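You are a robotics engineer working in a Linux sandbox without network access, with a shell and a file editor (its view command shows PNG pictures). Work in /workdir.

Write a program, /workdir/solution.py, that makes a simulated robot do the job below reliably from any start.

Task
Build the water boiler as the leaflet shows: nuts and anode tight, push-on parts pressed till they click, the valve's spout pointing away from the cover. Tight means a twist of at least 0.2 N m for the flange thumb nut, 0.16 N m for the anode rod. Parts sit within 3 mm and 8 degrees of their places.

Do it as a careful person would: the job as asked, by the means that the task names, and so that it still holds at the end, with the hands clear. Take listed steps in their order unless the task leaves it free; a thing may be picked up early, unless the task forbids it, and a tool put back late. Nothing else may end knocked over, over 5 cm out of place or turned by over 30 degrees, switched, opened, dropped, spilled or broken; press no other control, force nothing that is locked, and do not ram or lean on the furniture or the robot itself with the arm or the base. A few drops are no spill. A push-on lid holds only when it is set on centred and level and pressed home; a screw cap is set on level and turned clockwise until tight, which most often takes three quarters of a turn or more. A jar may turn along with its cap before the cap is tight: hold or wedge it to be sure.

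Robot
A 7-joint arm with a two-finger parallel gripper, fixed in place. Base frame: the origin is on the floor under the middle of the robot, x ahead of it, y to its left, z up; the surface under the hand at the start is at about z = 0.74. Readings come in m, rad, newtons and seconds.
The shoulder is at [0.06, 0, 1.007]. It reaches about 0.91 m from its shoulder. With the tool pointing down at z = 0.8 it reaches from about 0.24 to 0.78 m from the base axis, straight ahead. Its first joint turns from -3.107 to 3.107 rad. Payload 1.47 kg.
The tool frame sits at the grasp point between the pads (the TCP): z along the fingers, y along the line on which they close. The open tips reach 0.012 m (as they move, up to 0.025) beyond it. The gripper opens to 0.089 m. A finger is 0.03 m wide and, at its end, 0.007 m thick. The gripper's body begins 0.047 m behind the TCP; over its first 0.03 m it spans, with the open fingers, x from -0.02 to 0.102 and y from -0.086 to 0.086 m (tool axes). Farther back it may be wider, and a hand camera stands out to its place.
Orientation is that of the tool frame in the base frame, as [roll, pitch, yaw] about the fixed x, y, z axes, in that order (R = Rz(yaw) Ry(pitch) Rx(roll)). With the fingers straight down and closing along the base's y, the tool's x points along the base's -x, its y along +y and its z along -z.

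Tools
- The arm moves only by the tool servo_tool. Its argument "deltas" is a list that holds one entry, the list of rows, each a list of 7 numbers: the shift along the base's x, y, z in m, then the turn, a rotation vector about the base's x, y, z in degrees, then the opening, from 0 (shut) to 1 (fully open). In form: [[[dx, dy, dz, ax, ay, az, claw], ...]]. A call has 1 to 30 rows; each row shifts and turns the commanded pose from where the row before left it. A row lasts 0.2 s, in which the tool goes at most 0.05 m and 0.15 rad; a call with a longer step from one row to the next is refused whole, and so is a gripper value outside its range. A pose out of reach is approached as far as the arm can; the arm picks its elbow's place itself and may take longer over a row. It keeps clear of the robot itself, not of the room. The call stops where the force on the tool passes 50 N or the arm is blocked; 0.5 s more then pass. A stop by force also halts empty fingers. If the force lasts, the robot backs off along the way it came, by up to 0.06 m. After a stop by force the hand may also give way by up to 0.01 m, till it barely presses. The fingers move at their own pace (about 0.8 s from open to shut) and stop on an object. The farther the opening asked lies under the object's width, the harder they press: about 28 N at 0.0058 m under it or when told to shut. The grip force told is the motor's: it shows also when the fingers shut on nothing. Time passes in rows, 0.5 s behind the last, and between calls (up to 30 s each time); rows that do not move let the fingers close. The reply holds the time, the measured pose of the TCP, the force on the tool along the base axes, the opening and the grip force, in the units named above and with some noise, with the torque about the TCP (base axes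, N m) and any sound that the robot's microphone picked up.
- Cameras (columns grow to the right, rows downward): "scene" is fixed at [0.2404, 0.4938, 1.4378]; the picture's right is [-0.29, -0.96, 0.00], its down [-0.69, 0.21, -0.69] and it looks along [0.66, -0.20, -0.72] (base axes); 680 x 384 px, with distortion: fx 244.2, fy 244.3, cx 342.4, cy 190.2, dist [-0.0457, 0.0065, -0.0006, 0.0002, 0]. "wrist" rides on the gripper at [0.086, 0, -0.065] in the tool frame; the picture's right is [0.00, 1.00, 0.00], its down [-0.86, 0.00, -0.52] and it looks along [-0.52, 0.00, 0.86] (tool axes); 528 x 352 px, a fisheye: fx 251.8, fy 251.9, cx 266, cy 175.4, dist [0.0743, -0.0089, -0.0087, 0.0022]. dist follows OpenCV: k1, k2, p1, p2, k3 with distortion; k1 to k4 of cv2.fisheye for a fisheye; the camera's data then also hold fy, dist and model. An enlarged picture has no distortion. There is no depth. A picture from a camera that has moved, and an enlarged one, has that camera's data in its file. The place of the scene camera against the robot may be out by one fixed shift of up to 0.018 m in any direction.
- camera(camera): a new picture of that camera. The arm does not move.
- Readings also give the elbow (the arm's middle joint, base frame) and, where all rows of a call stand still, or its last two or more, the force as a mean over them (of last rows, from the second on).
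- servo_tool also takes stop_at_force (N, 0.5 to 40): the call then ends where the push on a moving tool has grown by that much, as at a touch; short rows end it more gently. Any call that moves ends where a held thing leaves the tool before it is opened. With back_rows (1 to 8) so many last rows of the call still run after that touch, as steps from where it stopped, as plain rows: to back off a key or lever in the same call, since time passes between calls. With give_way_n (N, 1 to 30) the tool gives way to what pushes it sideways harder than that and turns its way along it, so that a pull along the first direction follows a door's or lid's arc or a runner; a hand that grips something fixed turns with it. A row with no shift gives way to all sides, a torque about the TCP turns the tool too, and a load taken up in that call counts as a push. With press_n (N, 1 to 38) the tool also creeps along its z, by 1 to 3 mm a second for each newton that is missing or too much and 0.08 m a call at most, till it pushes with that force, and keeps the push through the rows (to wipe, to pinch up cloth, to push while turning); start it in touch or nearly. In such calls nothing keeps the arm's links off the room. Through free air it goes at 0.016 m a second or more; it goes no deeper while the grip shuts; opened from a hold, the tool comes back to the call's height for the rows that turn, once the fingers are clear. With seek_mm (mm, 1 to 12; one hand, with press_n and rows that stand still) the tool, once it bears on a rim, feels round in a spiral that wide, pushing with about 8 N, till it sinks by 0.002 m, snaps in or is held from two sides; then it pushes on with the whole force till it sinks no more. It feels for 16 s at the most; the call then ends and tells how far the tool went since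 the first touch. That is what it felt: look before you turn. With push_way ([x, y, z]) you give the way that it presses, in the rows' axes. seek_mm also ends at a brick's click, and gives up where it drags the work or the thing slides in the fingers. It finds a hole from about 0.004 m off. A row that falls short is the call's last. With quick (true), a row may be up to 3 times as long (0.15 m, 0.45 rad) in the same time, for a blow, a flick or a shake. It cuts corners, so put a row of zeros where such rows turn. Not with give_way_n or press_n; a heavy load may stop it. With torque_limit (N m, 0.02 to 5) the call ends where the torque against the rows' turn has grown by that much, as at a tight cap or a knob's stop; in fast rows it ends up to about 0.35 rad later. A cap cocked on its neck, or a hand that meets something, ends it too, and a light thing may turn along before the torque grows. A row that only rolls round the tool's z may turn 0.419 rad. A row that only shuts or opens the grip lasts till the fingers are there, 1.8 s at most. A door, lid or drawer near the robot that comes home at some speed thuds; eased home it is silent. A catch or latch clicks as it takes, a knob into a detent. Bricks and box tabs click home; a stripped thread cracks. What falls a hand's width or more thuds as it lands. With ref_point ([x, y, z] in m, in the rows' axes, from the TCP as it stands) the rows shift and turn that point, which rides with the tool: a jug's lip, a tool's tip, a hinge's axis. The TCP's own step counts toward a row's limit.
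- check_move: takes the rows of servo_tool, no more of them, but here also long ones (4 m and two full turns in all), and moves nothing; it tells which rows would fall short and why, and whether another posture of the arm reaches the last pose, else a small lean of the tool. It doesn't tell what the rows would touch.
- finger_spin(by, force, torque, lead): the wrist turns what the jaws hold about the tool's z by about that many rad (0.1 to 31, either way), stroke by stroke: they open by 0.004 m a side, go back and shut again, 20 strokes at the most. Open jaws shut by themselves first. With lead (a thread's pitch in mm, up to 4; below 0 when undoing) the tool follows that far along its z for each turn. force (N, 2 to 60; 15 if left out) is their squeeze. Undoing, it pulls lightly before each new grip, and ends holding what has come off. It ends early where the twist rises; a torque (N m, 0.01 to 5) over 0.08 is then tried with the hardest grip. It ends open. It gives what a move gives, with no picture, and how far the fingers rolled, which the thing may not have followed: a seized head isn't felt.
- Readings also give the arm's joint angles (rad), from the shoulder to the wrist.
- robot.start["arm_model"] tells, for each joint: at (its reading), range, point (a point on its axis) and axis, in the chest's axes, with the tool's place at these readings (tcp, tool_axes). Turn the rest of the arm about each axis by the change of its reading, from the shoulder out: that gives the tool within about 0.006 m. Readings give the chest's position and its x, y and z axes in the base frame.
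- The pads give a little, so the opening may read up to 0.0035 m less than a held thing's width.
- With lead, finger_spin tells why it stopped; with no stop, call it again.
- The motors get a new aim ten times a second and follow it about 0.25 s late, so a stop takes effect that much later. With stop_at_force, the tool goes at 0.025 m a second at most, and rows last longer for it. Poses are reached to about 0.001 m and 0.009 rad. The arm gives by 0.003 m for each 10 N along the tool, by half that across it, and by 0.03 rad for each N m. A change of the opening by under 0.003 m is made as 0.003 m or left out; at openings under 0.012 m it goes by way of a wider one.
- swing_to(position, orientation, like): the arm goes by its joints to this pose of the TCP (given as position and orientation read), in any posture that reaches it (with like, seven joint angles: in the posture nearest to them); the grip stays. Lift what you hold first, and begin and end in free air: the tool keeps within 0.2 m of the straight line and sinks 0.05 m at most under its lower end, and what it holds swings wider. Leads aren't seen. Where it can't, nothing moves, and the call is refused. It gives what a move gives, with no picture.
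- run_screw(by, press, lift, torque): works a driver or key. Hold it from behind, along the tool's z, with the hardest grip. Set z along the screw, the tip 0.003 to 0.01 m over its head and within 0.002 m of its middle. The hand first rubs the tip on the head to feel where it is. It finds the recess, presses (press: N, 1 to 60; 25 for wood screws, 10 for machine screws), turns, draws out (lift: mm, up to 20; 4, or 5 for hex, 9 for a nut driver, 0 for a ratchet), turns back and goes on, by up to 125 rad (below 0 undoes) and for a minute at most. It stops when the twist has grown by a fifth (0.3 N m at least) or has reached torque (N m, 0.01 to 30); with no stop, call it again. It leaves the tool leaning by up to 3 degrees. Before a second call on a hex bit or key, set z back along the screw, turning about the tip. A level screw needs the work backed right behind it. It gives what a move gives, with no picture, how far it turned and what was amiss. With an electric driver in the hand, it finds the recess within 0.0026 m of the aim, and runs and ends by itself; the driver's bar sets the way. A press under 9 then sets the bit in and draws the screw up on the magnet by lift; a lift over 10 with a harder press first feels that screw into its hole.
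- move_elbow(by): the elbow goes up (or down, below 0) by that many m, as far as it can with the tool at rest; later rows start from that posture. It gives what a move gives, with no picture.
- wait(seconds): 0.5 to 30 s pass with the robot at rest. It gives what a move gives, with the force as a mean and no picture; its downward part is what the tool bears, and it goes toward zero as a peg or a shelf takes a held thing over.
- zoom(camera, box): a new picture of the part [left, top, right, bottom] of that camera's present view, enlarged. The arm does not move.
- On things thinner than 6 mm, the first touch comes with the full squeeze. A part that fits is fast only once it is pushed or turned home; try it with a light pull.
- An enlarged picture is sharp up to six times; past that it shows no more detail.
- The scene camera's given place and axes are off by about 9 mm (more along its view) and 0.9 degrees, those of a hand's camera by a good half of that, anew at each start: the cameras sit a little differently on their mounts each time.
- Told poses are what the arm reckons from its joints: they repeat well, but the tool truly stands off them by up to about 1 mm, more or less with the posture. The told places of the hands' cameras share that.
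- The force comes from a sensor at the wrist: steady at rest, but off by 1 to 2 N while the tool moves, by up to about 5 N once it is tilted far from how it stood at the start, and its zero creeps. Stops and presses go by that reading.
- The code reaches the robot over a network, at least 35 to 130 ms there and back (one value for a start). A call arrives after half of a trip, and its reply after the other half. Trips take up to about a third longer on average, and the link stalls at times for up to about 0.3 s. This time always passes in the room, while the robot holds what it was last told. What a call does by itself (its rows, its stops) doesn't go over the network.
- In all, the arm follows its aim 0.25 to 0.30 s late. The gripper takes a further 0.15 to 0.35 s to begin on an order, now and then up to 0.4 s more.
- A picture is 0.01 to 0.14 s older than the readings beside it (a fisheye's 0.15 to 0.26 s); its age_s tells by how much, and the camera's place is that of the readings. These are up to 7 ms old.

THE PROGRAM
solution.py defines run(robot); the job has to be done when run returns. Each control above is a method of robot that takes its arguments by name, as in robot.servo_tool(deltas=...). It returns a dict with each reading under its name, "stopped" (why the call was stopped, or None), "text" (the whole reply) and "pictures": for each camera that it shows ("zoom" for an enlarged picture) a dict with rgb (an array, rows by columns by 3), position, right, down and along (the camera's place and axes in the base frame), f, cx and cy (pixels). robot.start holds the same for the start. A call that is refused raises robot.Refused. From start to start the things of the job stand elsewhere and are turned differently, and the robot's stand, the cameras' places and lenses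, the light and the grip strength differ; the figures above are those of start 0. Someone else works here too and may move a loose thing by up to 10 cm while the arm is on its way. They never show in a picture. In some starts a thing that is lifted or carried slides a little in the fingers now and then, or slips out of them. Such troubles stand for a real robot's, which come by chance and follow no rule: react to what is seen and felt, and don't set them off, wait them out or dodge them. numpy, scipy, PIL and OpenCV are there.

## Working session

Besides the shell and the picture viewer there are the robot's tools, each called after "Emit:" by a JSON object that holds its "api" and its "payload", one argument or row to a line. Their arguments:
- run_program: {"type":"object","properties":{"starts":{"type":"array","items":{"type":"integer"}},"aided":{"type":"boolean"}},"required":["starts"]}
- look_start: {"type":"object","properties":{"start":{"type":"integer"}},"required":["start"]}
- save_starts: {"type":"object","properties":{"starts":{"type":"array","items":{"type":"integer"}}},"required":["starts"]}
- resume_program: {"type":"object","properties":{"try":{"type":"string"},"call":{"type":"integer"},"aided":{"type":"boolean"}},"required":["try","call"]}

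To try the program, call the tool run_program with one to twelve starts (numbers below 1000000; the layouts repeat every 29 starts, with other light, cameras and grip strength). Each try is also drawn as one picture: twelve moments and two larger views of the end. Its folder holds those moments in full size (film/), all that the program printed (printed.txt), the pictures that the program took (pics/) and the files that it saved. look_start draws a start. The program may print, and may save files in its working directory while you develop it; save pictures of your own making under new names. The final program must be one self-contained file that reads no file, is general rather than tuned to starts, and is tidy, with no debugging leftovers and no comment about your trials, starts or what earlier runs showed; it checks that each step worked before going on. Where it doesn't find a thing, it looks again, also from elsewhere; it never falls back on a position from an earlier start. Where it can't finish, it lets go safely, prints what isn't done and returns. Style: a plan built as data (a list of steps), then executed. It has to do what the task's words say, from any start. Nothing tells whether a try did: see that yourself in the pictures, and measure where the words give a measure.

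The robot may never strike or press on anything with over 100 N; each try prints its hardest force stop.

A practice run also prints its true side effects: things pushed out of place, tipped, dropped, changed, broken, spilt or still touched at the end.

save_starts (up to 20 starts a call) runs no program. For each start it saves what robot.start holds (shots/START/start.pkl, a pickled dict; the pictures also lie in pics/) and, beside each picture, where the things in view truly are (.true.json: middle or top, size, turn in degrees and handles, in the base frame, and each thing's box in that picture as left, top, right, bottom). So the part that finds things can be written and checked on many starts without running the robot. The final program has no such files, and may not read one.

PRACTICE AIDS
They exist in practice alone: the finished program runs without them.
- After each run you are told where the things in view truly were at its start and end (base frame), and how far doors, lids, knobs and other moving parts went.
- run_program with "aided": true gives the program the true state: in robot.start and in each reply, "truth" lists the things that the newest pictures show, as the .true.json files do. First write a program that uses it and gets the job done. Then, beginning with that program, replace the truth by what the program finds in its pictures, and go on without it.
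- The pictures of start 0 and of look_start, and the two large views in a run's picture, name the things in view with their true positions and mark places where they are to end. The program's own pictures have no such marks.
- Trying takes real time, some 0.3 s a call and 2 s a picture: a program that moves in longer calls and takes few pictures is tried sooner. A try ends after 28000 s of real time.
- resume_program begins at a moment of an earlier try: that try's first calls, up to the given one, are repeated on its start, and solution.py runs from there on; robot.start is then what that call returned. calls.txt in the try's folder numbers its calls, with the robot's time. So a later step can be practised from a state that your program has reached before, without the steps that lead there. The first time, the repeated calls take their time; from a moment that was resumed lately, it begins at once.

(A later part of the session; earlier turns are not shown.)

```bash
cd /workdir && cat mont.py; sed -i 's/^ns=\[int.*/ns=[int(l.split()[0].rstrip(":.")) for l in open(d+"\/calls.txt") if "zoom" in l]; ns=[n for n in ns if 150<=n<=172]; print(ns)/' ex/t_study.py; python3 ex/t_study.py
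```

```text
import sys,cv2,numpy as np
def mont(files,out,cols=2,scale=1.0,labels=True):
    ims=[cv2.imread(f) if isinstance(f,str) else f for f in files]
    ims=[cv2.resize(i,None,fx=scale,fy=scale,interpolation=cv2.INTER_CUBIC if scale>1 else cv2.INTER_AREA) for i in ims]
    h=max(i.shape[0] for i in ims); w=max(i.shape[1] for i in ims)
    rows=(len(ims)+cols-1)//cols
    M=np.zeros((rows*h,cols*w,3),np.uint8)
    for k,i in enumerate(ims):
        r,c=divmod(k,cols); M[r*h:r*h+i.shape[0],c*w:c*w+i.shape[1]]=i
        if labels and isinstance(files[k],str): cv2.putText(M,files[k][-28:],(c*w+3,r*h+12),0,0.4,(0,255,255),1)
    cv2.imwrite(out,M)
if __name__=='__main__':
    mont(sys.argv[4:],sys.argv[1],int(sys.argv[2]),float(sys.argv[3]))
def pic(d,n):
    import glob,os
    z=[int(l.split()[0]) for l in open(d+'/calls.txt') if l.split()[-1]=='zoom']
    return sorted(glob.glob(d+'/pics/*_zoom.png'),key=lambda f:int(os.path.basename(f).split('_')[0]))[z.index(n)]
[153, 157, 162, 166, 171]
0.9740149974822998
[(np.float64(0.3544603791612199), array([ 0.498 , -0.3602,  0.7802]))]
[(np.float64(0.3495922040572344), array([ 0.4724, -0.3636,  0.7797]))]
[(np.float64(0.40838238909846203), array([ 0.492 , -0.3957,  0.7776]))]
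[(np.float64(0.24289351483859845), array([ 0.5051, -0.3728,  0.8028])), (np.float64(0.509379329354232), array([ 0.2058, -0.3514,  0.7801]))]
[(np.float64(0.9456985919137766), array([ 0.4965, -0.3476,  0.7752])), (np.float64(0.1853178014481989), array([ 0.2207, -0.372 ,  0.7727]))]
0.4042789936065674
4.839518308639526 105.90256959274323 [ 0.4779 -0.3964  0.801 ] 0.42936906572091266
```

View /workdir/v/a.png

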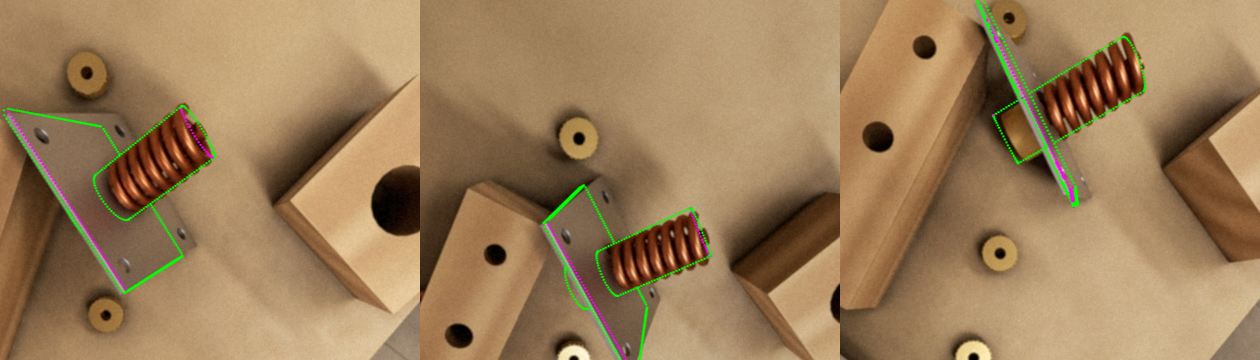

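```bash
cd /workdir && python3 - <<'E'
from ed import *
swap('ex/hook.py',"_wrap(Builder,'inspect'","_wrap(Arm,'nudge'",'''_wrap(Builder,'looks_home',post=lambda s,r,step,t:print(f'   LOOKS HOME {step.part} {r}'))
_wrap(Builder,'height_on_place',post=lambda s,r,step,t:np.isfinite(r) and print('   ON PLACE',round(r,1),t.trust))
_wrap(Builder,'spout_error',post=lambda s,r,step,t:print(f'   SPOUT[{_n()}] {r/DEG:.1f}'))
STUD=[]; PICS=[]
def _things(sc): return [(t.kind,t.pose,t.trust) for t in sc.things]
def _fresh_truth(kind):
    if 'truth' not in G['R'].start: return []
    G['R'].camera(camera='wrist'); return [t for t in G['R'].truth if TRUE.get(t['name'])==kind]
_wrap(Scene,'set_table',lambda s,c:G.update(corners=c))
_wrap(Pilot,'view_closely',post=lambda s,p,*a:p and PICS.append((p.n,p.width)))
def _study0(s,t,*seeds): PICS.clear(); STUD.append(dict(what='study',kind=t.kind,index=s.scene.things.index(t),seeds=[t.pose,*seeds],things=_things(s.scene),built=list(G.get('built',[]))))
def _study1(s,r,t,*seeds):
    tr=_fresh_truth(t.kind); STUD[-1].update(pics=list(PICS),pose=t.pose,trust=t.trust,truth=tr)
    print(f'  STUDY[{_n()}] {t.kind} views {len(PICS)} trust {t.trust:.2f} at',t.middle.round(3),'tilt',round(tilt(t.pose)/DEG),_truth(t.kind,t.middle))
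_wrap(Pilot,'study',_study0,_study1)
def _suspect(s,r,P,t):
    STUD.append(dict(what='suspect',kind=t.kind,index=s.things.index(t),things=_things(s),pics=[(p.n,p.width) for p in P],built=list(G.get('built',[])))); print(f'  suspect[{_n()}] {t.kind}',t.middle.round(3) if t.trust else None)
_wrap(Scene,'suspect',post=_suspect)
_wrap(Shape,'joined',lambda s,o,p:G.setdefault('built',[]).append((_kind(o),p)))
def _recover(s):
    e=sys.exc_info()[1]
    if e and not isinstance(e,Trouble): print('CRASH',traceback.format_exc())
_wrap(Handler,'recover',_recover)
''')
sub('ex/hook.py',("{'search','offers','refresh','fit_mount','calibrate'}","{'search','offers','refresh','fit_mount','calibrate','find_pose','appraise'}"),
("dict(rec=REC,","dict(stud=STUD,corners=G.get('corners'),shoulder=B.scene.shoulder,model={k:G['R'].start[k] for k in('arm_model','chest position')},rec=REC,"))
E
cat > ex/drop.py <<'E'

# ======== practice: let parts go on the way, then recover
import zlib
_call=Arm.call
def _dropcall(s,control,**a):
    rng=G['rng']
    if G.get('drop') and control=='servo_tool' and G['B'].held and sum(np.hypot(r[0],r[1]) for r in a['deltas'][0])>0.03:
        rows=a['deltas'][0]; k=int(rng.integers(1,max(2,min(len(rows),G['drop'])))); G['drop']=0
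        wide=min(1,(G['B'].span+0.012)/FULL_OPENING); s.opening=wide*FULL_OPENING
        a['deltas']=[rows[:k]+[[*r[:6],wide] for r in (rows[k:]+[[0]*7]*4)[:4]]]
        print(f'  LETGO[{_n()}] at row {k} of {len(rows)}')
    _call(s,control,**a)
Arm.call=_dropcall
def _carry(B,step,thing,drop):
    target=B.fetch(step,thing); G['drop']=drop
    try:
        B.travel(shift(z=(step.entry+HOVER-step.loose)*MM)@target@inverse(B.grip))
    except Trouble:
        if B.held or G['drop'] or not drop: G['drop']=0; raise
        return B.recover()
    G['drop']=0; B.look_at_held(); _fresh_truth(thing.kind); p=B.arm.pose@B.grip
    print(f'  HELD {thing.kind} tilt {tilt(p)/DEG:.0f}',_truth(thing.kind,apply(p,thing.shape.middle))); B.put_aside()
def _flip(B,thing):
    for _ in range(4):
        if not B.locate(thing): raise Trouble('lost while flipping')
        if tilt(thing.pose)>140*DEG: print('  FLIPPED'); return
        thing.pose=end_over_end(thing.shape,thing.pose)
        if not B.restage(thing): thing.pose=end_over_end(thing.shape,thing.pose); print('  NO FLIP'); return
def _run(robot):
    global ATTEMPTS
    ATTEMPTS=2
    rng=G['rng']=np.random.default_rng(zlib.crc32(robot.start['pictures']['wrist']['rgb'][:3].tobytes()))
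    B=Builder(robot); B.uncover=lambda t:(_ for _ in ()).throw(Trouble('not found'))
    B.persist('survey',lambda c:B.survey(c*7*DEG))
    steps={s.part:s for s in PLAN}
    flip=str(rng.choice(['nut','anode cap','knob','pipe cap']))
    pool=['gasket','bush','nut','anode','thermostat','anode cap','cover','lamp','knob','red collar','pipe cap','valve']; w=np.array([1,1.5,2.5,1.5,1,1,2,1.5,1,.7,1,1])
    kinds=[flip]+[str(k) for k in rng.choice(pool,COUNT,False,w/w.sum())]+['element']
    for i,kind in enumerate(kinds):
        step=steps[kind]; thing=max(B.scene.of_kind(kind),key=lambda t:t.trust); _step(B,step)
        if i==0: B.persist('flip',lambda c:_flip(B,thing))
        for drop in (0,) if i==0 else (12,30,0):
            if not B.persist(kind,lambda c:_carry(B,step,thing,drop)): print('GAVE UP',kind); break
    _print('done',B.arm.reply['time'])
COUNT=3
E
./mk.sh ex/hook.py ex/drop.py && echo ok
```

```text
ok
```

Emit:
{"api": "run_program", "payload": {
  "starts": [1,2,3,5],
  "aided": true
}}

```text
start 1: the program ran to its end; ended at 1914 s after 1226 calls; force stops 0; side effects: boiler lamp on the floor; picture: runs/020_start1/film.png
truly, at the start (base frame, m): boiler tank middle [0.5, 0.242, 0.812], turned -53.0 degrees; flange gasket middle [0.622, -0.001, 0.746], turned 120.0 degrees; heating element middle [0.656, -0.215, 0.794], turned -51.0 degrees; insulating bush middle [0.226, 0.669, 0.746], turned -173.0 degrees; insulating bush middle [0.168, 0.327, 0.746], turned 146.0 degrees; insulating bush middle [0.306, 0.249, 0.746], turned 18.0 degrees; insulating bush middle [0.535, 0.599, 0.746], turned -7.0 degrees; red pipe collar middle [0.145, 0.47, 0.745], turned -46.0 degrees; blue pipe collar middle [0.287, 0.435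, 0.745], turned -36.0 degrees; flange thumb nut middle [0.851, -0.024, 0.747], turned 2.0 degrees; flange thumb nut middle [0.691, -0.076, 0.747], turned -155.0 degrees; flange thumb nut middle [0.454, 0.017, 0.747], turned -77.0 degrees; flange thumb nut middle [0.701, 0.209, 0.747], turned 147.0 degrees; rod thermostat middle [0.384, 0.111, 0.759], turned -67.0 degrees; terminal cover middle [0.41, 0.507, 0.779], turned -148.0 degrees; thermostat knob middle [0.228, 0.367, 0.749], turned 154.0 degrees
truly, at the end (base frame, m): boiler tank middle [0.5, 0.242, 0.812], turned -53.0 degrees; flange gasket middle [0.62, -0.003, 0.746], turned 124.0 degrees; heating element middle [-0.001, 0.619, 0.787], turned -90.0 degrees; insulating bush middle [0.226, 0.669, 0.746], turned -173.0 degrees; insulating bush middle [0.168, 0.327, 0.746], turned 146.0 degrees; insulating bush middle [0.22, 0.479, 0.746], turned -123.0 degrees; insulating bush middle [0.535, 0.599, 0.746], turned -7.0 degrees; red pipe collar middle [0.145, 0.47, 0.745], turned -46.0 degrees; blue pipe collar middle [0.287, 0.435, 0.745], turned -36.0 degrees; flange thumb nut middle [0.851, -0.024, 0.747], turned 2.0 degrees; flange thumb nut middle [0.691, -0.076, 0.747], turned -155.0 degrees; flange thumb nut middle [0.449, 0.019, 0.747], turned -75.0 degrees; flange thumb nut middle [0.701, 0.209, 0.747], turned 147.0 degrees; rod thermostat middle [0.384, 0.111, 0.759], turned -67.0 degrees; terminal cover middle [0.41, 0.507, 0.779], turned -148.0 degrees; thermostat knob middle [0.228, 0.367, 0.749], turned 154.0 degrees
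done 1914.3

start 2: the program ran to its end; ended at 788 s after 500 calls; force stops 0; side effects: none; picture: runs/020_start2/film.png
truly, at the start (base frame, m): boiler tank middle [0.425, 0.368, 0.812], turned -38.0 degrees; flange gasket middle [0.842, 0.047, 0.746], turned -99.0 degrees; heating element middle [0.655, -0.04, 0.794], turned -80.0 degrees; insulating bush middle [0.619, 0.377, 0.746], turned -147.0 degrees; insulating bush middle [0.483, 0.538, 0.746], turned 91.0 degrees; insulating bush middle [0.195, 0.451, 0.746], turned 59.0 degrees; insulating bush middle [0.151, 0.486, 0.746], turned 174.0 degrees; red pipe collar middle [0.137, 0.581, 0.745], turned -170.0 degrees; blue pipe collar middle [0.062, 0.728, 0.745], turned 67.0 degrees; flange thumb nut middle [0.206, 0.37, 0.747], turned -46.0 degrees; flange thumb nut middle [0.394, 0.106, 0.747], turned 147.0 degrees; flange thumb nut middle [0.503, 0.021, 0.747], turned 86.0 degrees; flange thumb nut middle [0.741, 0.101, 0.747], turned -143.0 degrees; rod thermostat middle [0.342, 0.184, 0.759], turned -163.0 degrees; terminal cover middle [0.283, 0.651, 0.779], turned 83.0 degrees; thermostat knob middle [0.017, 0.507, 0.749], turned 138.0 degrees
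truly, at the end (base frame, m): boiler tank middle [0.425, 0.368, 0.812], turned -38.0 degrees; flange gasket middle [0.842, 0.047, 0.746], turned -99.0 degrees; heating element middle [0.612, 0.149, 0.777], turned -129.0 degrees; insulating bush middle [0.14, 0.42, 0.746], turned -126.0 degrees; insulating bush middle [0.483, 0.538, 0.746], turned 91.0 degrees; insulating bush middle [0.195, 0.451, 0.746], turned 59.0 degrees; insulating bush middle [0.151, 0.486, 0.746], turned 174.0 degrees; red pipe collar middle [0.137, 0.581, 0.745], turned -170.0 degrees; blue pipe collar middle [0.062, 0.728, 0.745], turned 67.0 degrees; flange thumb nut middle [0.206, 0.37, 0.747], turned -46.0 degrees; flange thumb nut middle [0.481, 0.099, 0.747], turned 147.0 degrees; flange thumb nut middle [0.503, 0.021, 0.747], turned 86.0 degrees; flange thumb nut middle [0.741, 0.101, 0.747], turned -143.0 degrees; rod thermostat middle [0.342, 0.184, 0.759], turned -163.0 degrees; terminal cover middle [0.283, 0.651, 0.779], turned 83.0 degrees; thermostat knob middle [0.017, 0.507, 0.749], turned 138.0 degrees
done 788.2

start 3: the program ran to its end; ended at 1140 s after 741 calls; force stops 0; side effects: none; picture: runs/020_start3/film.png
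truly, at the start (base frame, m): boiler tank middle [0.495, -0.085, 0.812], turned -91.0 degrees; flange gasket middle [0.348, -0.249, 0.746], turned -104.0 degrees; heating element middle [0.347, -0.503, 0.794], turned -88.0 degrees; insulating bush middle [0.316, -0.091, 0.746], turned 56.0 degrees; insulating bush middle [0.403, 0.132, 0.746], turned -174.0 degrees; insulating bush middle [0.562, 0.316, 0.746], turned 99.0 degrees; insulating bush middle [0.579, 0.222, 0.746], turned 46.0 degrees; red pipe collar middle [0.356, 0.004, 0.745], turned -27.0 degrees; blue pipe collar middle [0.435, 0.469, 0.745], turned 48.0 degrees; flange thumb nut middle [0.663, -0.192, 0.747], turned -57.0 degrees; flange thumb nut middle [0.366, -0.145, 0.747], turned -92.0 degrees; flange thumb nut middle [0.506, -0.535, 0.747], turned -154.0 degrees; flange thumb nut middle [0.453, -0.575, 0.747], turned 33.0 degrees; rod thermostat middle [0.381, -0.35, 0.759], turned -180.0 degrees; terminal cover middle [0.682, 0.069, 0.779], turned -92.0 degrees; thermostat knob middle [0.529, 0.137, 0.749], turned 11.0 degrees
truly, at the end (base frame, m): boiler tank middle [0.495, -0.085, 0.812], turned -91.0 degrees; flange gasket middle [0.348, -0.249, 0.746], turned -104.0 degrees; heating element middle [0.347, -0.503, 0.794], turned -88.0 degrees; insulating bush middle [0.316, -0.091, 0.746], turned 56.0 degrees; insulating bush middle [0.364, 0.01, 0.757], turned 133.0 degrees; insulating bush middle [0.562, 0.316, 0.746], turned 99.0 degrees; insulating bush middle [0.579, 0.222, 0.746], turned 46.0 degrees; red pipe collar middle [0.356, 0.004, 0.745], turned -27.0 degrees; blue pipe collar middle [0.435, 0.469, 0.745], turned 48.0 degrees; flange thumb nut middle [0.663,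 -0.192, 0.747], turned -57.0 degrees; flange thumb nut middle [0.366, -0.145, 0.747], turned -92.0 degrees; flange thumb nut middle [0.506, -0.535, 0.747], turned -154.0 degrees; flange thumb nut middle [0.453, -0.575, 0.747], turned 33.0 degrees; rod thermostat middle [0.381, -0.35, 0.759], turned -180.0 degrees; terminal cover middle [0.682, 0.068, 0.779], turned -92.0 degrees; thermostat knob middle [0.488, 0.175, 0.757], turned -176.0 degrees
done 1140.4

start 5: the program ran to its end; ended at 2471 s after 1519 calls; force stops 0; side effects: none; picture: runs/020_start5/film.png
truly, at the start (base frame, m): boiler tank middle [0.477, 0.067, 0.812], turned -86.0 degrees; flange gasket middle [0.318, -0.149, 0.746], turned 163.0 degrees; heating element middle [0.367, -0.358, 0.794], turned -93.0 degrees; insulating bush middle [0.455, 0.408, 0.746], turned -165.0 degrees; insulating bush middle [0.321, 0.176, 0.746], turned -101.0 degrees; insulating bush middle [0.41, 0.441, 0.746], turned -42.0 degrees; insulating bush middle [0.278, 0.39, 0.746], turned -150.0 degrees; blue pipe collar middle [0.296, 0.285, 0.745], turned -158.0 degrees; flange thumb nut middle [0.64, -0.122, 0.747], turned -172.0 degrees; flange thumb nut middle [0.635, -0.05, 0.747], turned -157.0 degrees; flange thumb nut middle [0.327, 0.033, 0.747], turned -58.0 degrees; flange thumb nut middle [0.61, -0.422, 0.747], turned -91.0 degrees; rod thermostat middle [0.469, -0.248, 0.759], turned -89.0 degrees; terminal cover middle [0.589, 0.351, 0.779], turned -116.0 degrees; thermostat knob middle [0.327, 0.125, 0.749], turned 143.0 degrees; anode rod middle [0.609, -0.23, 0.751], turned 19.0 degrees
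truly, at the end (base frame, m): boiler tank middle [0.477, 0.067, 0.812], turned -86.0 degrees; flange gasket middle [0.294, -0.152, 0.746], turned 168.0 degrees; heating element middle [0.454, 0.001, 0.877], turned 79.0 degrees; insulating bush middle [0.455, 0.408, 0.746], turned -165.0 degrees; insulating bush middle [0.321, 0.176, 0.746], turned -101.0 degrees; insulating bush middle [0.41, 0.441, 0.746], turned -42.0 degrees; insulating bush middle [0.278, 0.39, 0.746], turned -150.0 degrees; blue pipe collar middle [0.296, 0.285, 0.745], turned -158.0 degrees; flange thumb nut middle [0.64, -0.122, 0.747], turned -172.0 degrees; flange thumb nut middle [0.635, -0.05, 0.747], turned -157.0 degrees; flange thumb nut middle [0.373, -0.02, 0.747], turned 78.0 degrees; flange thumb nut middle [0.61, -0.422, 0.747], turned -91.0 degrees; rod thermostat middle [0.411, -0.267, 0.759], turned 16.0 degrees; terminal cover middle [0.482, 0.148, 0.879], turned -176.0 degrees; thermostat knob middle [0.32, 0.441, 0.749], turned 42.0 degrees; anode rod middle [0.4, -0.54, 0.751], turned 112.0 degrees
done 2471.2
```

```bash
cd /workdir && cp -al runs/020_* keep/ && cat > dl.sh <<'E'
#!/bin/bash
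# dl.sh RUN START : drop-experiment digest
grep -E "^===|STUDY|LETGO|HELD|FLIP|GAVE|^TROUBLE|CRASH|Error|suspect|^ take|passed|blocked" runs/$1_start$2/log.txt | grep -v "is not in the fingers" | sed -e "s/ \['.*//" -e "s/ yaw [-0-9.]*//" -e "s/ views / v/" -e "s/ at row.*//" -e "s/ cpu.*//" -e "s/\(take\[[0-9]*\]\).* tilt \([0-9]* lean.*cost [0-9.]*\).*/\1 \2/" -e "s/ at \[[^]]*\]//" -e "s/\. / /g; s/\.\]/]/" -e "s/STUDY\(\[[0-9]*\]\) [a-z ]* v/S\1 v/" -e "s/trust //; s/truth //" -e "s/  */ /g" | tr '\n' ';' | sed 's/===/\n=/g'; echo
E
chmod +x dl.sh; for s in 1 2 3 5; do echo "--- $s"; ./dl.sh 020 $s; done
```

```text
--- 1

= pipe cap [102] t 120.9; take[105] 180 lean -40 50 roll 0.0 cost 4.6; S[147] v5 0.85 tilt 89 ; take[147] 91 lean 60 -31 roll -0.0 cost 4.0; S[189] v5 0.59 tilt 0 ; take[189] 180 lean -40 50 roll -0.0 cost 4.4;TROUBLE[193] the pipe cap is no longer where it was; S[218] v5 0.84 tilt 180 ; FLIPPED; S[240] v5 0.84 tilt 180 ; take[240] 180 lean -40 50 roll -0.0 cost 4.8; S[283] v5 0.83 tilt 88 ; take[283] 88 lean 50 -38 roll -0.0 cost 3.9; S[325] v5 0.92 tilt 0 ; take[325] 0 lean 0 0 roll 0.0 cost 0.6; HELD pipe cap tilt 0 ;
= lamp [348] t 546.6; S[373] v5 0.93 tilt 89 ; take[373] 89 lean 0 1 roll 0.0 cost 0.8; S[416] v5 0.93 tilt 90 ; take[416] 90 lean 50 -40 roll 0.0 cost 6.0; LETGO[425]; S[452] v4 0.00 tilt 88 ; suspect[452] lamp None; S[480] v5 0.00 tilt 91 ; suspect[480] lamp [0.61 0.177 0.881]; S[500] v5 0.00 tilt 0 ; S[527] v5 0.00 tilt 0 ; suspect[527] lamp None; suspect[532] lamp None; suspect[537] lamp None; suspect[541] lamp None; suspect[546] lamp None; suspect[549] lamp None; suspect[554] lamp None; suspect[620] lamp [0.535 0.115 0.881]; S[641] v5 0.94 tilt 89 ; take[641] 89 lean 0 0 roll 0.01 cost 1.6; S[685] v5 0.92 tilt 90 ; take[685]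 90 lean 50 -40 roll -0.0 cost 5.4; LETGO[694]; S[722] v5 0.94 tilt 180 ;TROUBLE[722] no way was found to take the lamp;TROUBLE[728] no way was found to take the lamp;GAVE UP lamp;
= bush [729] t 1114.5; take[733] 0 lean 0 0 roll 0.0 cost 1.4; LETGO[743]; S[775] v5 0.93 tilt 0 d[ 0 -1 0] tilt 0 z [0, 12]; take[775] 0 lean 0 0 roll -0.0 cost 1.3; LETGO[785]; S[814] v5 0.96 tilt 91 d[-0 0 0] tilt 90 z [-1, 19]; take[814] 91 lean -10 -9 roll 0.0 cost 2.0; S[859] v5 0.97 tilt 91 d[-0 0 -0] tilt 90 z [-1, 19]; take[859] 91 lean -40 51 roll 0.0 cost 5.4; S[900] v5 0.92 tilt 0 ; take[900] 0 lean 0 0 roll 0.0 cost 1.1; HELD bush tilt 1 d[-0 0 -0] tilt 180 z [166, 178];
= anode [921] t 1427.9; take[925] 81 lean 10 10 roll 0.15 cost 8.5;TROUBLE[934] the fingers did not close on the anode as they should; S[960] v5 0.87 tilt 84 ; take[960] 84 lean 10 10 roll 0.1 cost 12.6; S[1007] v5 0.79 tilt 84 d[ 0 -1 -0] tilt 85 z [-13, 35]; take[1007] 84 lean 50 -34 roll -0.0 cost 3.9; LETGO[1017]; S[1048] v5 0.83 tilt 85 d[-1 0 0] tilt 85 z [-12, 36]; take[1048] 85 lean 40 -45 roll -0.0 cost 4.4; LETGO[1058]; suspect[1064] anode [0.604 0.206 0.863]; S[1087] v5 0.69 tilt 78 ; take[1087] 78 lean 30 -48 roll -0.17 cost 4.3; HELD anode tilt 6 d[ 2 -1 0] tilt 7 z [128, 220];
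= element [1109] t 1725.4; take[1113] 0 lean 0 0 roll 0.0 cost 0.6; LETGO[1123]; suspect[1132] element [ 0.643 -0.096 0.776]; S[1157] v5 0.76 tilt 59 d[-0 -0 -0] tilt 59 z [-35, 109]; take[1157] 59 lean 40 -19 roll 0.15 cost 2.7; LETGO[1167]; suspect[1176] element [0.569 0.033 0.78 ]; S[1201] v5 0.83 tilt 53 d[-0 -0 0] tilt 54 z [-41, 119]; take[1201] 53 lean -40 13 roll -0.0 cost 2.4; HELD element tilt 0 d[12 12 5] tilt 24 z [114, 257];
--- 2

= nut [99] t 118.0; NO FLIP; take[107] 0 lean 0 0 roll 0.0 cost 0.9; HELD nut tilt 0 d[ 0 -0 1] tilt 0 z [165, 180];
= lamp [129] t 184.0; take[135] 88 lean 5 3 roll -0.0 cost 1.1; S[180] v5 0.95 tilt 90 ; take[180] 90 lean 50 -40 roll 0.0 cost 6.0; LETGO[190]; S[218] v5 0.00 tilt 180 ; suspect[218] lamp None; S[242] v5 0.95 tilt 180 ;TROUBLE[242] no way was found to take the lamp;TROUBLE[248] no way was found to take the lamp;GAVE UP lamp;
= anode cap [249] t 382.4; take[253] 0 lean 0 0 roll 0.0 cost 0.6; LETGO[263]; S[289] v5 0.93 tilt 0 ; take[289] 0 lean 0 0 roll 0.0 cost 0.7; LETGO[298]; S[313] v2 0.91 tilt 0 ;TROUBLE[313] no way was found to take the anode cap;TROUBLE[319] no way was found to take the anode cap;GAVE UP anode cap;
= bush [320] t 494.6; take[324] 0 lean 0 0 roll 0.0 cost 1.4; LETGO[334]; suspect[341] bush [0.481 0.384 0.845]; S[360] v5 0.96 tilt 0 d[0 1 0] tilt 0 z [100, 112]; take[360] 0 lean 0 0 roll 0.0 cost 1.1; LETGO[370]; suspect[377] bush [0.432 0.37 0.845]; S[400] v5 0.94 tilt 0 d[1 0 1] tilt 0 z [100, 112]; take[400] 0 lean 0 0 roll -0.0 cost 1.1; HELD bush tilt 0 d[ 1 0 -0] tilt 0 z [166, 178];
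= element [422] t 643.4; take[427] 0 lean 0 0 roll 0.0 cost 0.6; LETGO[437]; S[469] v5 0.70 tilt 59 d[0 0 1] tilt 59 z [-35, 109];TROUBLE[469] no way was found to take the element; S[499] v5 0.69 tilt 59 d[0 0 1] tilt 59 z [-35, 109];TROUBLE[499] no way was found to take the element;GAVE UP element;
--- 3

= anode cap [102] t 122.2; S[129] v5 0.91 tilt 0 ; NO FLIP; S[155] v5 0.91 tilt 0 ; take[155] 0 lean 0 0 roll 0.0 cost 0.6; HELD anode cap tilt 0 ;
= valve [177] t 262.1; take[181] 90 lean -15 -15 roll -0.0 cost 1.7; S[227] v5 0.90 tilt 90 ; take[227] 90 lean 50 -40 roll 0.0 cost 5.1; S[271] v5 0.88 tilt 0 ; take[271] 0 lean 0 0 roll 0.0 cost 0.8; LETGO[282]; S[311] v5 0.88 tilt 0 ; take[311] 0 lean 0 0 roll 0.0 cost 0.8; LETGO[322]; S[350] v5 0.89 tilt 90 ; take[350] 90 lean 60 -30 roll -0.0 cost 4.2; S[396] v5 0.87 tilt 0 ; take[396] 0 lean 0 0 roll 0.0 cost 0.8; HELD valve tilt 0 ;
= anode [418] t 642.1; take[424] 81 lean -10 -7 roll 0.17 cost 1.8; S[470] v5 0.83 tilt 85 ; take[470] 85 lean 50 -35 roll -0.0 cost 4.2; LETGO[480]; S[508] v5 0.87 tilt 84 ; take[508] 84 lean 0 0 roll 0.34 cost 2.0; S[552] v5 0.83 tilt 85 ; take[552] 85 lean 50 -35 roll 0.0 cost 4.1; LETGO[561];TROUBLE[561] servo_tool was refused (the rows must be a list of 1 to 30 entries); S[588] v5 0.82 tilt 85 ; take[588] 85 lean 50 -35 roll -0.0 cost 4.1; LETGO[598]; suspect[605] anode None; S[629] v4 0.85 tilt 85 ; take[629] 85 lean -15 -15 roll 0.1 cost 4.3; S[672] v5 0.82 tilt 84 ; take[672] 84 lean 40 -44 roll -0.17 cost 4.2; HELD anode tilt 1 ;
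= bush [695] t 1080.2; take[701] 0 lean 0 0 roll 0.0 cost 1.0; LETGO[711]; suspect[719] bush [0.363 0.01 0.745];TROUBLE[727] the arm did not get where it was going (None);TROUBLE[731] the arm did not get where it was going (None);GAVE UP bush;
= element [732] t 1133.5;TROUBLE[735] the arm did not get where it was going (None);TROUBLE[739] the arm did not get where it was going (None);GAVE UP element;
--- 5

= knob [103] t 124.1; S[132] v5 0.97 tilt 0 d[-1 -1 -1] tilt 0 z [0, 18]; NO FLIP; take[137] 0 lean 0 0 roll -0.0 cost 1.4; HELD knob tilt 0 d[ 1 0 -1] tilt 0 z [213, 231];
= anode [159] t 242.7; take[164] 85 lean 0 0 roll 0.09 cost 2.6; S[208] v5 0.74 tilt 84 d[-1 0 0] tilt 85 z [-8, 32]; take[208] 84 lean 60 -24 roll -0.0 cost 3.5; LETGO[217]; suspect[226] anode None; suspect[231] anode [ 0.407 -0.356 0.758]; S[232] v0 0.00 tilt 0 ; suspect[232] anode None; suspect[238] anode None; suspect[242] anode None; suspect[247] anode [ 0.539 -0.102 0.784]; S[270] v5 0.00 tilt 0 ; suspect[270] anode None; suspect[275] anode [ 0.581 -0.031 0.806]; S[297] v5 0.00 tilt 0 ; suspect[297] anode None; suspect[302] anode [0.478 0.133 0.862]; S[323] v5 0.00 tilt 0 d[-119 -628 -110] tilt 85 z [-12, 35]; suspect[323] anode None;TROUBLE[325] swing_to was refused (it found no way there; nothing moved); suspect[327] anode None; S[355] v5 0.73 tilt 84 d[0 1 0] tilt 85 z [-12, 35]; take[355] 84 lean -5 -5 roll 0.17 cost 1.3; S[400] v5 0.74 tilt 84 d[-1 0 0] tilt 85 z [-13, 36]; take[400] 84 lean 60 -24 roll 0.0 cost 3.4; LETGO[409]; suspect[417] anode None; suspect[422] anode None; suspect[428] anode None; suspect[432] anode [ 0.501 -0.334 0.76 ]; S[454] v5 0.70 tilt 84 d[-1 -0 -0] tilt 85 z [-13, 35]; take[454] 84 lean 0 0 roll 0.17 cost 1.3; S[499] v5 0.75 tilt 84 d[ 0 1 -0] tilt 85 z [-13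, 35]; take[499] 84 lean 50 -34 roll 0.0 cost 3.5; HELD anode tilt 1 ;
= cover [523] t 805.5; take[530] 0 lean 0 0 roll 0.0 cost 0.9; LETGO[540]; S[569] v5 0.81 tilt 0 d[-1 -0 -0] tilt 4 z [0, 89]; take[569] 0 lean 0 0 roll -0.0 cost 0.8; LETGO[579]; S[609] v5 0.00 tilt 180 d[-34 23 99] tilt 0 z [100, 178]; S[626] v4 0.00 tilt 180 d[-30 -33 99] tilt 0 z [100, 178]; suspect[631] cover [0.465 0.1 0.782]; S[656] v5 0.00 tilt 0 d[18 43 97] tilt 0 z [100, 178]; suspect[656] cover None; S[686] v5 0.00 tilt 0 d[-58 -3 100] tilt 0 z [100, 178]; suspect[686] cover None; suspect[690] cover None; S[718] v5 0.00 tilt 0 d[-16 -4 100] tilt 0 z [100, 178]; suspect[718] cover [0.448 0.165 0.782]; S[744] v5 0.00 tilt 0 d[ 35 -22 97] tilt 0 z [100, 178]; suspect[749] cover None; suspect[754] cover [0.311 0.219 1.041]; S[778] v5 0.00 tilt 0 d[ 172 -76 -162] tilt 0 z [100, 178]; suspect[778] cover None; suspect[784] cover None; suspect[790] cover None; suspect[853] cover [0.775 0.129 0.784]; S[854] v0 0.00 tilt 0 d[-292 14 95] tilt 0 z [100, 178]; suspect[854] cover None;TROUBLE[854] not found; S[885] v5 0.00 tilt 180 d[-34 24 100] tilt 0 z [100, 178]; S[902] v4 0.00 tilt 180 d[-30 -32 99] tilt 0 z [100, 178]; suspect[907] cover [0.464 0.099 0.782]; S[932] v5 0.00 tilt 0 d[19 43 97] tilt 0 z [100, 178]; suspect[932] cover None; S[962] v5 0.00 tilt 0 d[-58 -3 100] tilt 0 z [100, 178]; suspect[962] cover None; suspect[966] cover None; S[993] v5 0.00 tilt 180 d[-18 -4 101] tilt 0 z [100, 178]; suspect[993] cover [0.447 0.174 0.782]; S[1018] v5 0.00 tilt 0 d[ 36 -32 97] tilt 0 z [100, 178]; suspect[1023] cover None; suspect[1027] cover [0.311 0.218 1.041]; S[1050] v5 0.00 tilt 0 d[ 172 -76 -162] tilt 0 z [100, 178]; suspect[1050] cover None; suspect[1056] cover None; suspect[1062] cover None; suspect[1123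] cover [0.464 0.146 0.784]; S[1147] v5 0.00 tilt 0 d[19 -4 95] tilt 0 z [100, 178]; suspect[1147] cover [0.777 0.13 0.784]; S[1148] v0 0.00 tilt 0 d[-294 12 95] tilt 0 z [100, 178]; suspect[1148] cover None;TROUBLE[1148] not found;GAVE UP cover;
= nut [1149] t 1821.2; S[1175] v5 0.76 tilt 0 d[-1 0 -0] tilt 0 z [0, 14]; take[1175] 0 lean 0 0 roll 0.0 cost 1.8; LETGO[1185]; S[1218] v5 0.64 tilt 180 d[ 0 1 -1] tilt 180 z [0, 14];TROUBLE[1218] no way was found to take the nut; S[1248] v5 0.74 tilt 180 d[ 0 1 -1] tilt 180 z [0, 14];TROUBLE[1248] no way was found to take the nut;GAVE UP nut;
= element [1249] t 1996.2; take[1255] 0 lean 0 0 roll 0.0 cost 0.6; LETGO[1265]; suspect[1273] element [ 0.427 -0.205 0.781]; S[1299] v5 0.71 tilt 59 d[-1 1 -1] tilt 59 z [-35, 109]; take[1299] 59 lean 40 -19 roll -0.15 cost 4.1; LETGO[1309]; S[1340] v5 0.74 tilt 58 d[-1 0 -0] tilt 59 z [-35, 109]; take[1340] 58 lean -50 8 roll 0.0 cost 2.6; suspect[1359] element [0.461 0 0.779]; S[1364] v1 0.00 tilt 0 d[-7 1 98] tilt 59 z [65, 209]; suspect[1364] element [0.428 0.209 0.78 ]; S[1368] v1 0.00 tilt 0 d[ 26 -208 97] tilt 59 z [65, 209]; suspect[1373] element [ 0.451 -0.05 0.771]; S[1374] v0 0.00 tilt 0 d[ 3 51 106] tilt 59 z [65, 209]; suspect[1374] element [0.387 0.173 0.777]; S[1383] v2 0.00 tilt 0 d[ 67 -172 100] tilt 59 z [65, 209]; suspect[1389] element [ 0.504 -0.015 0.773]; S[1390] v0 0.00 tilt 0 d[-50 16 104] tilt 59 z [65, 209]; suspect[1390] element [0.566 0.216 0.774]; S[1415] v5 0.00 tilt 0 d[-112 -215 103] tilt 59 z [65, 209]; suspect[1420] element [0.488 0.027 0.78 ]; S[1424] v1 0.00 tilt 0 d[-34 -26 97] tilt 59 z [65, 209]; suspect[1424] element None; suspect[1430] element [0.414 0.009 0.776]; S[1431] v0 0.00 tilt 0 d[ 40 -8 101] tilt 59 z [65, 209]; suspect[1431] element None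; suspect[1436] element None; suspect[1441] element [0.401 0.144 0.778]; S[1442] v0 0.00 tilt 0 d[ 53 -143 99] tilt 59 z [65, 209]; suspect[1442] element None; suspect[1446] element None; suspect[1452] element None; suspect[1512] element [0.448 0.108 0.777]; S[1513] v0 0.00 tilt 0 d[ 6 -107 100] tilt 59 z [65, 209]; suspect[1513] element [ 0.879 -0.067 0.781]; S[1514] v0 0.00 tilt 0 d[-425 68 96] tilt 59 z [65, 209]; suspect[1514] element [0.856 0.083 0.78 ]; S[1515] v0 0.00 tilt 0 d[-402 -82 97] tilt 59 z [65, 209]; suspect[1515] element [0.48 0.16 0.776]; S[1516] v0 0.00 tilt 0 d[ -26 -159 101] tilt 59 z [65, 209]; suspect[1516] element [ 0.866 -0.233 0.777]; S[1517] v0 0.00 tilt 0 d[-412 234 100] tilt 59 z [65, 209];TROUBLE[1517] not found;GAVE UP element;
```

```bash
cd /workdir && cat >> dev.py <<'E'

def studies(run,s):
    d=f'/workdir/keep/{run}_start{s}'; D=pickle.load(open(d+'/rec.pkl','rb')); D['dir']=d
    for r in D['stud']: r['n']=r['pics'][-1][0] if r['pics'] else -1
    return D
def state(D,n,what=None):
    r=min((r for r in D['stud'] if what in(None,r['what'])),key=lambda r:abs(r['n']-n)) if not isinstance(n,dict) else n
    sc=Scene(D['shoulder']); sc.set_table(D['corners']); sc.things=[Thing(k,SHAPES[k],p,t) for k,p,t in r['things']]; sc.tank=sc.things[0]
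    for k,p in r['built']: sc.tank.shape=sc.tank.shape.joined(SHAPES[k],p)
    return r,sc,sc.things[r['index']],[Picture(raw(pic(D['dir'],m)),D['told'],D['mount'],w,D['tint']) for m,w in r['pics']]
def builder(D,sc):
    B=Builder.__new__(Builder); B.arm=Arm.__new__(Arm); B.arm.kinematics=Kinematics(D['model']); B.arm.mount=D['mount']; B.scene=sc; B.held=None; return B
E
python3 - <<'E'
exec(open('dev.py').read())
ims=[]
for s,n,w in((1,430,'suspect'),(1,722,'study'),(2,313,'study'),(2,469,'study'),(5,226,'suspect'),(5,417,'suspect'),(3,719,'suspect'),(1,925,None)):
    D=studies('020',s)
    if w:
        r,sc,th,P=state(D,n,w); p=P[len(P)//2]; print(s,r['n'],'tank',round(sc.tank.trust,2),[t.kind for t in sc.things if not t.trust],apply(r['pose'],th.shape.middle) if 'pose' in r else '')
        ims.append(cv2.resize(p.rgb[...,::-1],(370,370),interpolation=cv2.INTER_AREA))
    else: ims.append(cv2.resize(cv2.imread(pic(D['dir'],n)),(370,370),interpolation=cv2.INTER_AREA))
mont(ims,'v/a.png',4)
D=studies('020',3)
for t in D['trace']:
    if 718<t[0]<733: print(t[0],t[2][:3,3].round(3),t[3].round(2))
E
```

```text
1 433 tank 0.87 ['stand', 'lamp'] 
1 721 tank 0.87 ['stand'] [ 0.506  -0.0522  0.7523]
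2 312 tank 0.88 ['stand'] [0.4643 0.6647 0.7531]
2 468 tank 0.88 ['anode'] [0.6117 0.1486 0.7762]
5 226 tank 0.83 ['stand', 'anode'] 
5 417 tank 0.83 ['stand', 'anode'] Traceback (most recent call last):
  File "<stdin>", line 4, in <module>
  File "<string>", line 93, in studies
KeyError: 'pics'
```

```bash
cd /workdir && sed -i "s/    for r in D\['stud'\]: r\['n'\]=.*/    D['stud']=[r for r in D['stud'] if r.get('pics')]\n    for r in D['stud']: r['n']=r['pics'][-1][0]/" dev.py && python3 - <<'E'
exec(open('dev.py').read())
ims=[]
for s,n,w in((1,430,'suspect'),(1,722,'study'),(2,313,'study'),(2,469,'study'),(5,226,'suspect'),(5,417,'suspect'),(3,719,'suspect'),(1,925,None)):
    D=studies('020',s)
    if w:
        r,sc,th,P=state(D,n,w); p=P[len(P)//2]
        ims.append(cv2.resize(p.rgb[...,::-1],(370,370),interpolation=cv2.INTER_AREA))
    else: ims.append(cv2.resize(cv2.imread(pic(D['dir'],n)),(370,370),interpolation=cv2.INTER_AREA))
mont(ims,'v/a.png',4)
D=studies('020',3)
for t in D['trace']:
    if 718<t[0]<733: print(t[0],t[2][:3,3].round(3),t[3].round(2))
E
```

```text
720 [ 0.323 -0.043  0.862] [-1.02 -0.86  0.91  2.83  0.74  1.07  1.58]
721 [ 0.323 -0.043  0.851] [-1.04 -0.84  0.95  2.84  0.78  1.03  1.56]
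722 [ 0.323 -0.043  0.851] [-1.04 -0.84  0.95  2.84  0.78  1.03  1.56]
724 [ 0.322 -0.043  0.877] [-0.95 -0.84  0.8   2.82  0.65  1.08  1.64]
725 [ 0.326 -0.039  0.879] [-0.93 -0.83  0.79  2.81  0.65  1.08  1.59]
726 [ 0.328 -0.036  0.88 ] [-0.94 -0.85  0.81  2.81  0.67  1.09  1.53]
727 [ 0.328 -0.034  0.88 ] [-0.93 -0.85  0.81  2.81  0.67  1.09  1.52]
728 [ 0.328 -0.034  0.882] [-0.93 -0.85  0.8   2.81  0.66  1.09  1.53]
729 [ 0.328 -0.034  0.882] [-0.93 -0.85  0.8   2.81  0.66  1.09  1.53]
730 [ 0.328 -0.034  0.882] [-0.93 -0.85  0.8   2.81  0.66  1.09  1.53]
731 [ 0.328 -0.034  0.882] [-0.93 -0.85  0.8   2.81  0.66  1.09  1.53]
732 [ 0.328 -0.034  0.882] [-0.93 -0.85  0.8   2.81  0.66  1.09  1.53]
```

View /workdir/v/a.png

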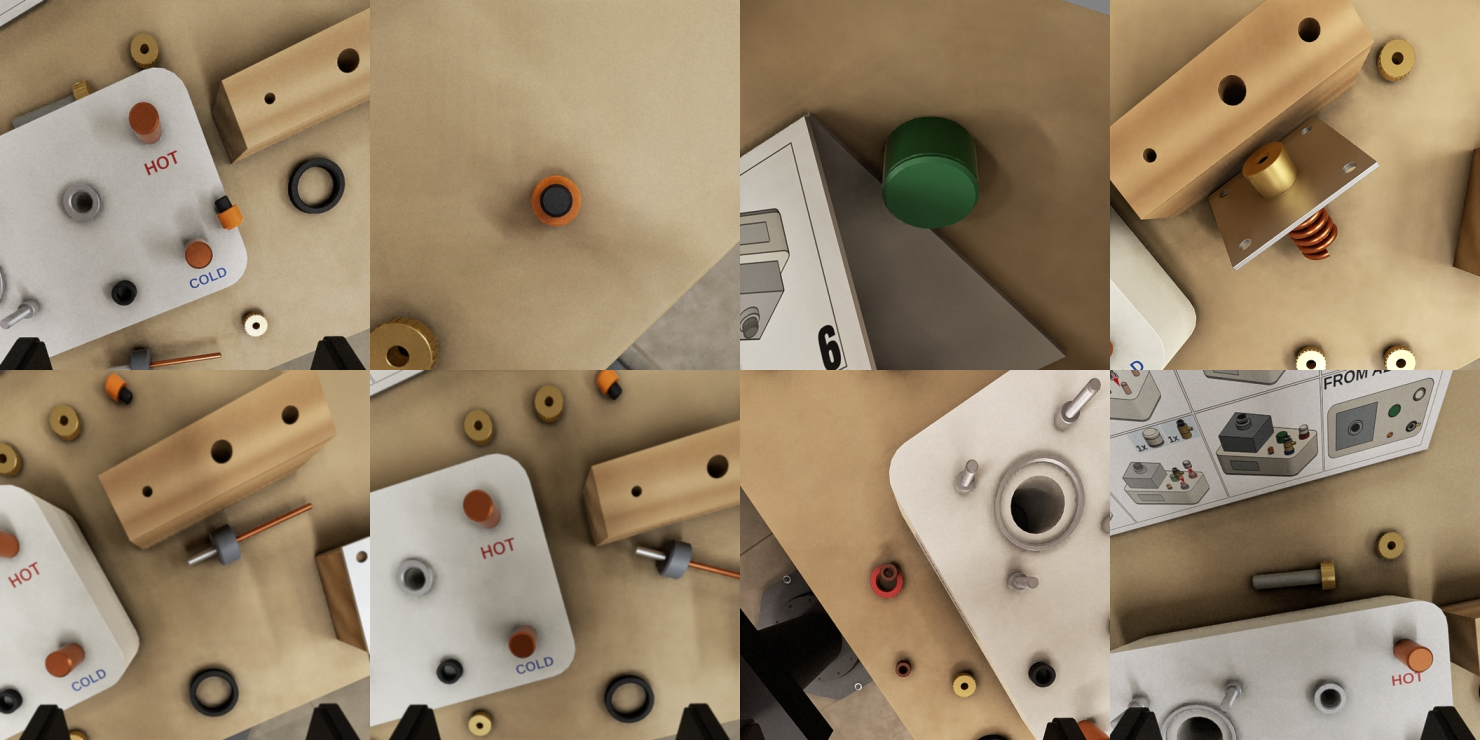

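```bash
cd /workdir && grep -A8 "suspect\[719" runs/020_start3/log.txt | cut -c1-400 | sed -e "s/ t [0-9.]* p \[[^]]*\]//" | head -8; grep -E "^survey" runs/020_start*/log.txt | cut -c1-330
```

```text
  suspect[719] bush [0.363 0.01  0.745]
  [725] servo_tool {} f [-0.1, 0.0, -0.2] tq [0.02, -0.04, 0.0] w 0.0888 0.1 | out of reach, approached as far as the arm can: row 1 (row 1: the arm would meet the robot's body; short by 0.005 m and 0.07 rad) 
  [726] servo_tool {} f [0.0, 0.0, -0.2] tq [0.01, -0.02, 0.0] w 0.0888 0.1 | out of reach, approached as far as the arm can: row 1 (row 1: the arm would meet the robot's body; short by 0.003 m and 0.035 rad) 
  [727] servo_tool {} f [0.1, 0.2, -0.2] tq [-0.01, -0.01, 0.01] w 0.0888 0.1 | out of reach, approached as far as the arm can: row 1 (row 1: the arm would meet the robot's body; short by 0.009 m and 0.122 rad) 
TROUBLE[727] the arm did not get where it was going (None) ['<genexpr>', 'g', 'view_closely', 'travel', 'glide']
bush: the arm did not get where it was going (None).
  [728] servo_tool {'stop_at_force': 15} f [-0.2, 0.1, -0.1] tq [0.0, -0.05, 0.0] w 0.0888 0.0 | out of reach, approached as far as the arm can: row 1 (row 1: the arm would meet the robot's body; short by 0.006 m and 0.0 rad) 
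  [729] servo_tool {} f [-0.1, 0.0, -0.1] tq [0.02, -0.03, 0.0] w 0.0888 0.1 | out of reach, approached as far as the arm can: row 1 (row 1: the arm would meet the robot's body; short by 0.016 m and 0.0 rad) 
runs/020_start1/log.txt:survey tank:0.87 leaflet:0.94 cover:0.79 element:0.93 rack:0.82 stand:0.00 thermostat:0.78 blue collar:0.70 red collar:0.79 anode cap:0.80 anode:0.81 valve:0.83 gasket:0.83 knob:0.81 pipe cap:0.81 lamp:0.65 bush:0.90 bush:0.86 bush:0.77 bush:0.75 nut:0.75 nut:0.73 nut:0.73 nut:0.66
runs/020_start2/log.txt:survey tank:0.88 leaflet:0.92 cover:0.94 element:0.91 rack:0.84 stand:0.00 thermostat:0.85 blue collar:0.91 red collar:0.90 anode cap:0.87 anode:0.76 valve:0.75 gasket:0.90 knob:0.84 pipe cap:0.92 lamp:0.82 bush:0.90 bush:0.89 bush:0.88 bush:0.82 nut:0.88 nut:0.88 nut:0.86 nut:0.81
runs/020_start3/log.txt:survey tank:0.90 leaflet:0.93 cover:0.95 element:0.97 rack:0.75 stand:0.00 thermostat:0.89 blue collar:0.92 red collar:0.87 anode cap:0.83 anode:0.91 valve:0.88 gasket:0.96 knob:0.89 pipe cap:0.92 lamp:0.92 bush:0.94 bush:0.92 bush:0.89 bush:0.88 nut:0.93 nut:0.91 nut:0.86 nut:0.82
runs/020_start5/log.txt:survey tank:0.83 leaflet:0.86 cover:0.74 element:0.87 rack:0.56 stand:0.00 thermostat:0.65 blue collar:0.81 red collar:0.80 anode cap:0.67 anode:0.71 valve:0.67 gasket:0.85 knob:0.70 pipe cap:0.71 lamp:0.78 bush:0.81 bush:0.78 bush:0.69 bush:0.62 nut:0.74 nut:0.71 nut:0.69 nut:0.67
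```

```bash
cd /workdir && ./lg.sh 020 1 "take\[1201" | cut -c1-150 | head -24; ./lg.sh 020 5 "take\[1340" "suspect" | cut -c1-150 | head -12; ./lg.sh 020 1 "take\[925" "TROUBLE" | cut -c1-170
```

```text
 take[1201] element at [0.561 0.027 0.779] tilt 53 lean -40 13 roll -0.0 cost 2.4 w 33.8 49.8 grip [-19.4 -0. 100.2] truth d[-0. -0. 0.] tilt 54 yaw 2
 fit[1206] take element d [-0.5 0.6 -0.3] [ 0.1 -0.2 -0.5] 0.96
 held w 0.0326 26.5 f [-0.8 1.2 -2.7] q [-0.27 0.11 0.21 2.48 1.6 0.4 0.96]
 fit[1215] look_at_held element d [-0.6 -0.7 -2.6] [ 0.3 0.2 -4.4] 0.43
 fit[1215] look_at_held element d [-3.1 -2.1 0.6] [ 8. -6.8 -0.7] 0.41
 fit[1215] look_at_held element d [4.7 4. 2.7] [ 0.2 -0.5 -4.8] 0.41
 fit[1215] look_at_held element d [-0. -0.8 -1.2] [ 5.7 -2.8 -4.6] 0.59
 fit[1215] look_at_held element d [3.3 3. 5.9] [-2.1 2.3 -2.5] 0.24
 fit[1215] look_at_held element d [-0.1 -0.2 -3. ] [-9. 10.5 -4.7] 0.49
 fit[1215] look_at_held element d [2.2 1.6 1.1] [ 4.2 -4.3 0.3] 0.22
 fit[1215] look_at_held element d [ 3.7 3.2 -2.2] [-7.1 6.9 1.6] 0.27
 HELD element tilt 0 truth d[12. 12. 5.] tilt 24 yaw -152.0 z [114, 257]
 fit[1222] look_at_held element d [-0.3 0.3 -3.6] [-0.1 0.2 -0.8] 0.43
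 fit[1222] look_at_held element d [-0.2 -0.6 -2.6] [ 4.8 1.3 -0.7] 0.45
 fit[1222] look_at_held element d [-0.5 4.6 2.6] [ 7.6 2.2 -0.9] 0.37
 fit[1222] look_at_held element d [0.5 0.1 1.4] [ 3.2 1.6 -2. ] 0.77
 [1224] sv {'stop_at_force': 4} f [-0.4, 0.5, -4.5] w 0.0326 26.0 | stopped in row 5 touch
 foot [-600.7 -178.7 -0.5]
 release[1224] foot [-600.7 -178.7 -0.5] tilt 0.4 f [-0.4 0.5 -4.5] truth d[-1. -0. 0.] tilt 0 yaw -90.0 z [0, 95]
 take[1340] element at [ 0.391 -0.176 0.777] tilt 58 lean -50 8 roll 0.0 cost 2.6 w 33.8 49.8 grip [-12. -0. 101.6] truth d[-1. 0. -0.] tilt 59 yaw -7
 fit[1345] take element d [-0.7 -0.4 -0.2] [ 0.1 -0.4 -0.2] 0.89
 held w 0.034 22.5 f [-2.9 0.9 -0.8] q [-0.86 -0.12 -0.1 2.83 1.52 0.8 0.58]
 [1353] sv {} f [-0.4, -0.1, 0.7] w 0.0256 0.0 | stopped in row 5: the held thing left the tool
 foot [-53.7 -10.2 158.4]
TROUBLE[1353] the element is not in the fingers ['<lambda>', '_carry', 'travel', 'glide', 'check_hold']
element: the element is not in the fingers.
 suspect[1359] element [0.461 0. 0.779]
 take[925] anode at [0.622 0.286 0.754] tilt 81 lean 10 10 roll 0.15 cost 8.5 w 12.8 28.8 grip [-11. -82.6 35.5] 
 fit[929] take anode d [1.1 1.2 0.1] [-3.1 -2. 3. ] 0.76
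TROUBLE[934] the fingers did not close on the anode as they should ['_carry', 'fetch', 'restage', 'g', 'take']
```

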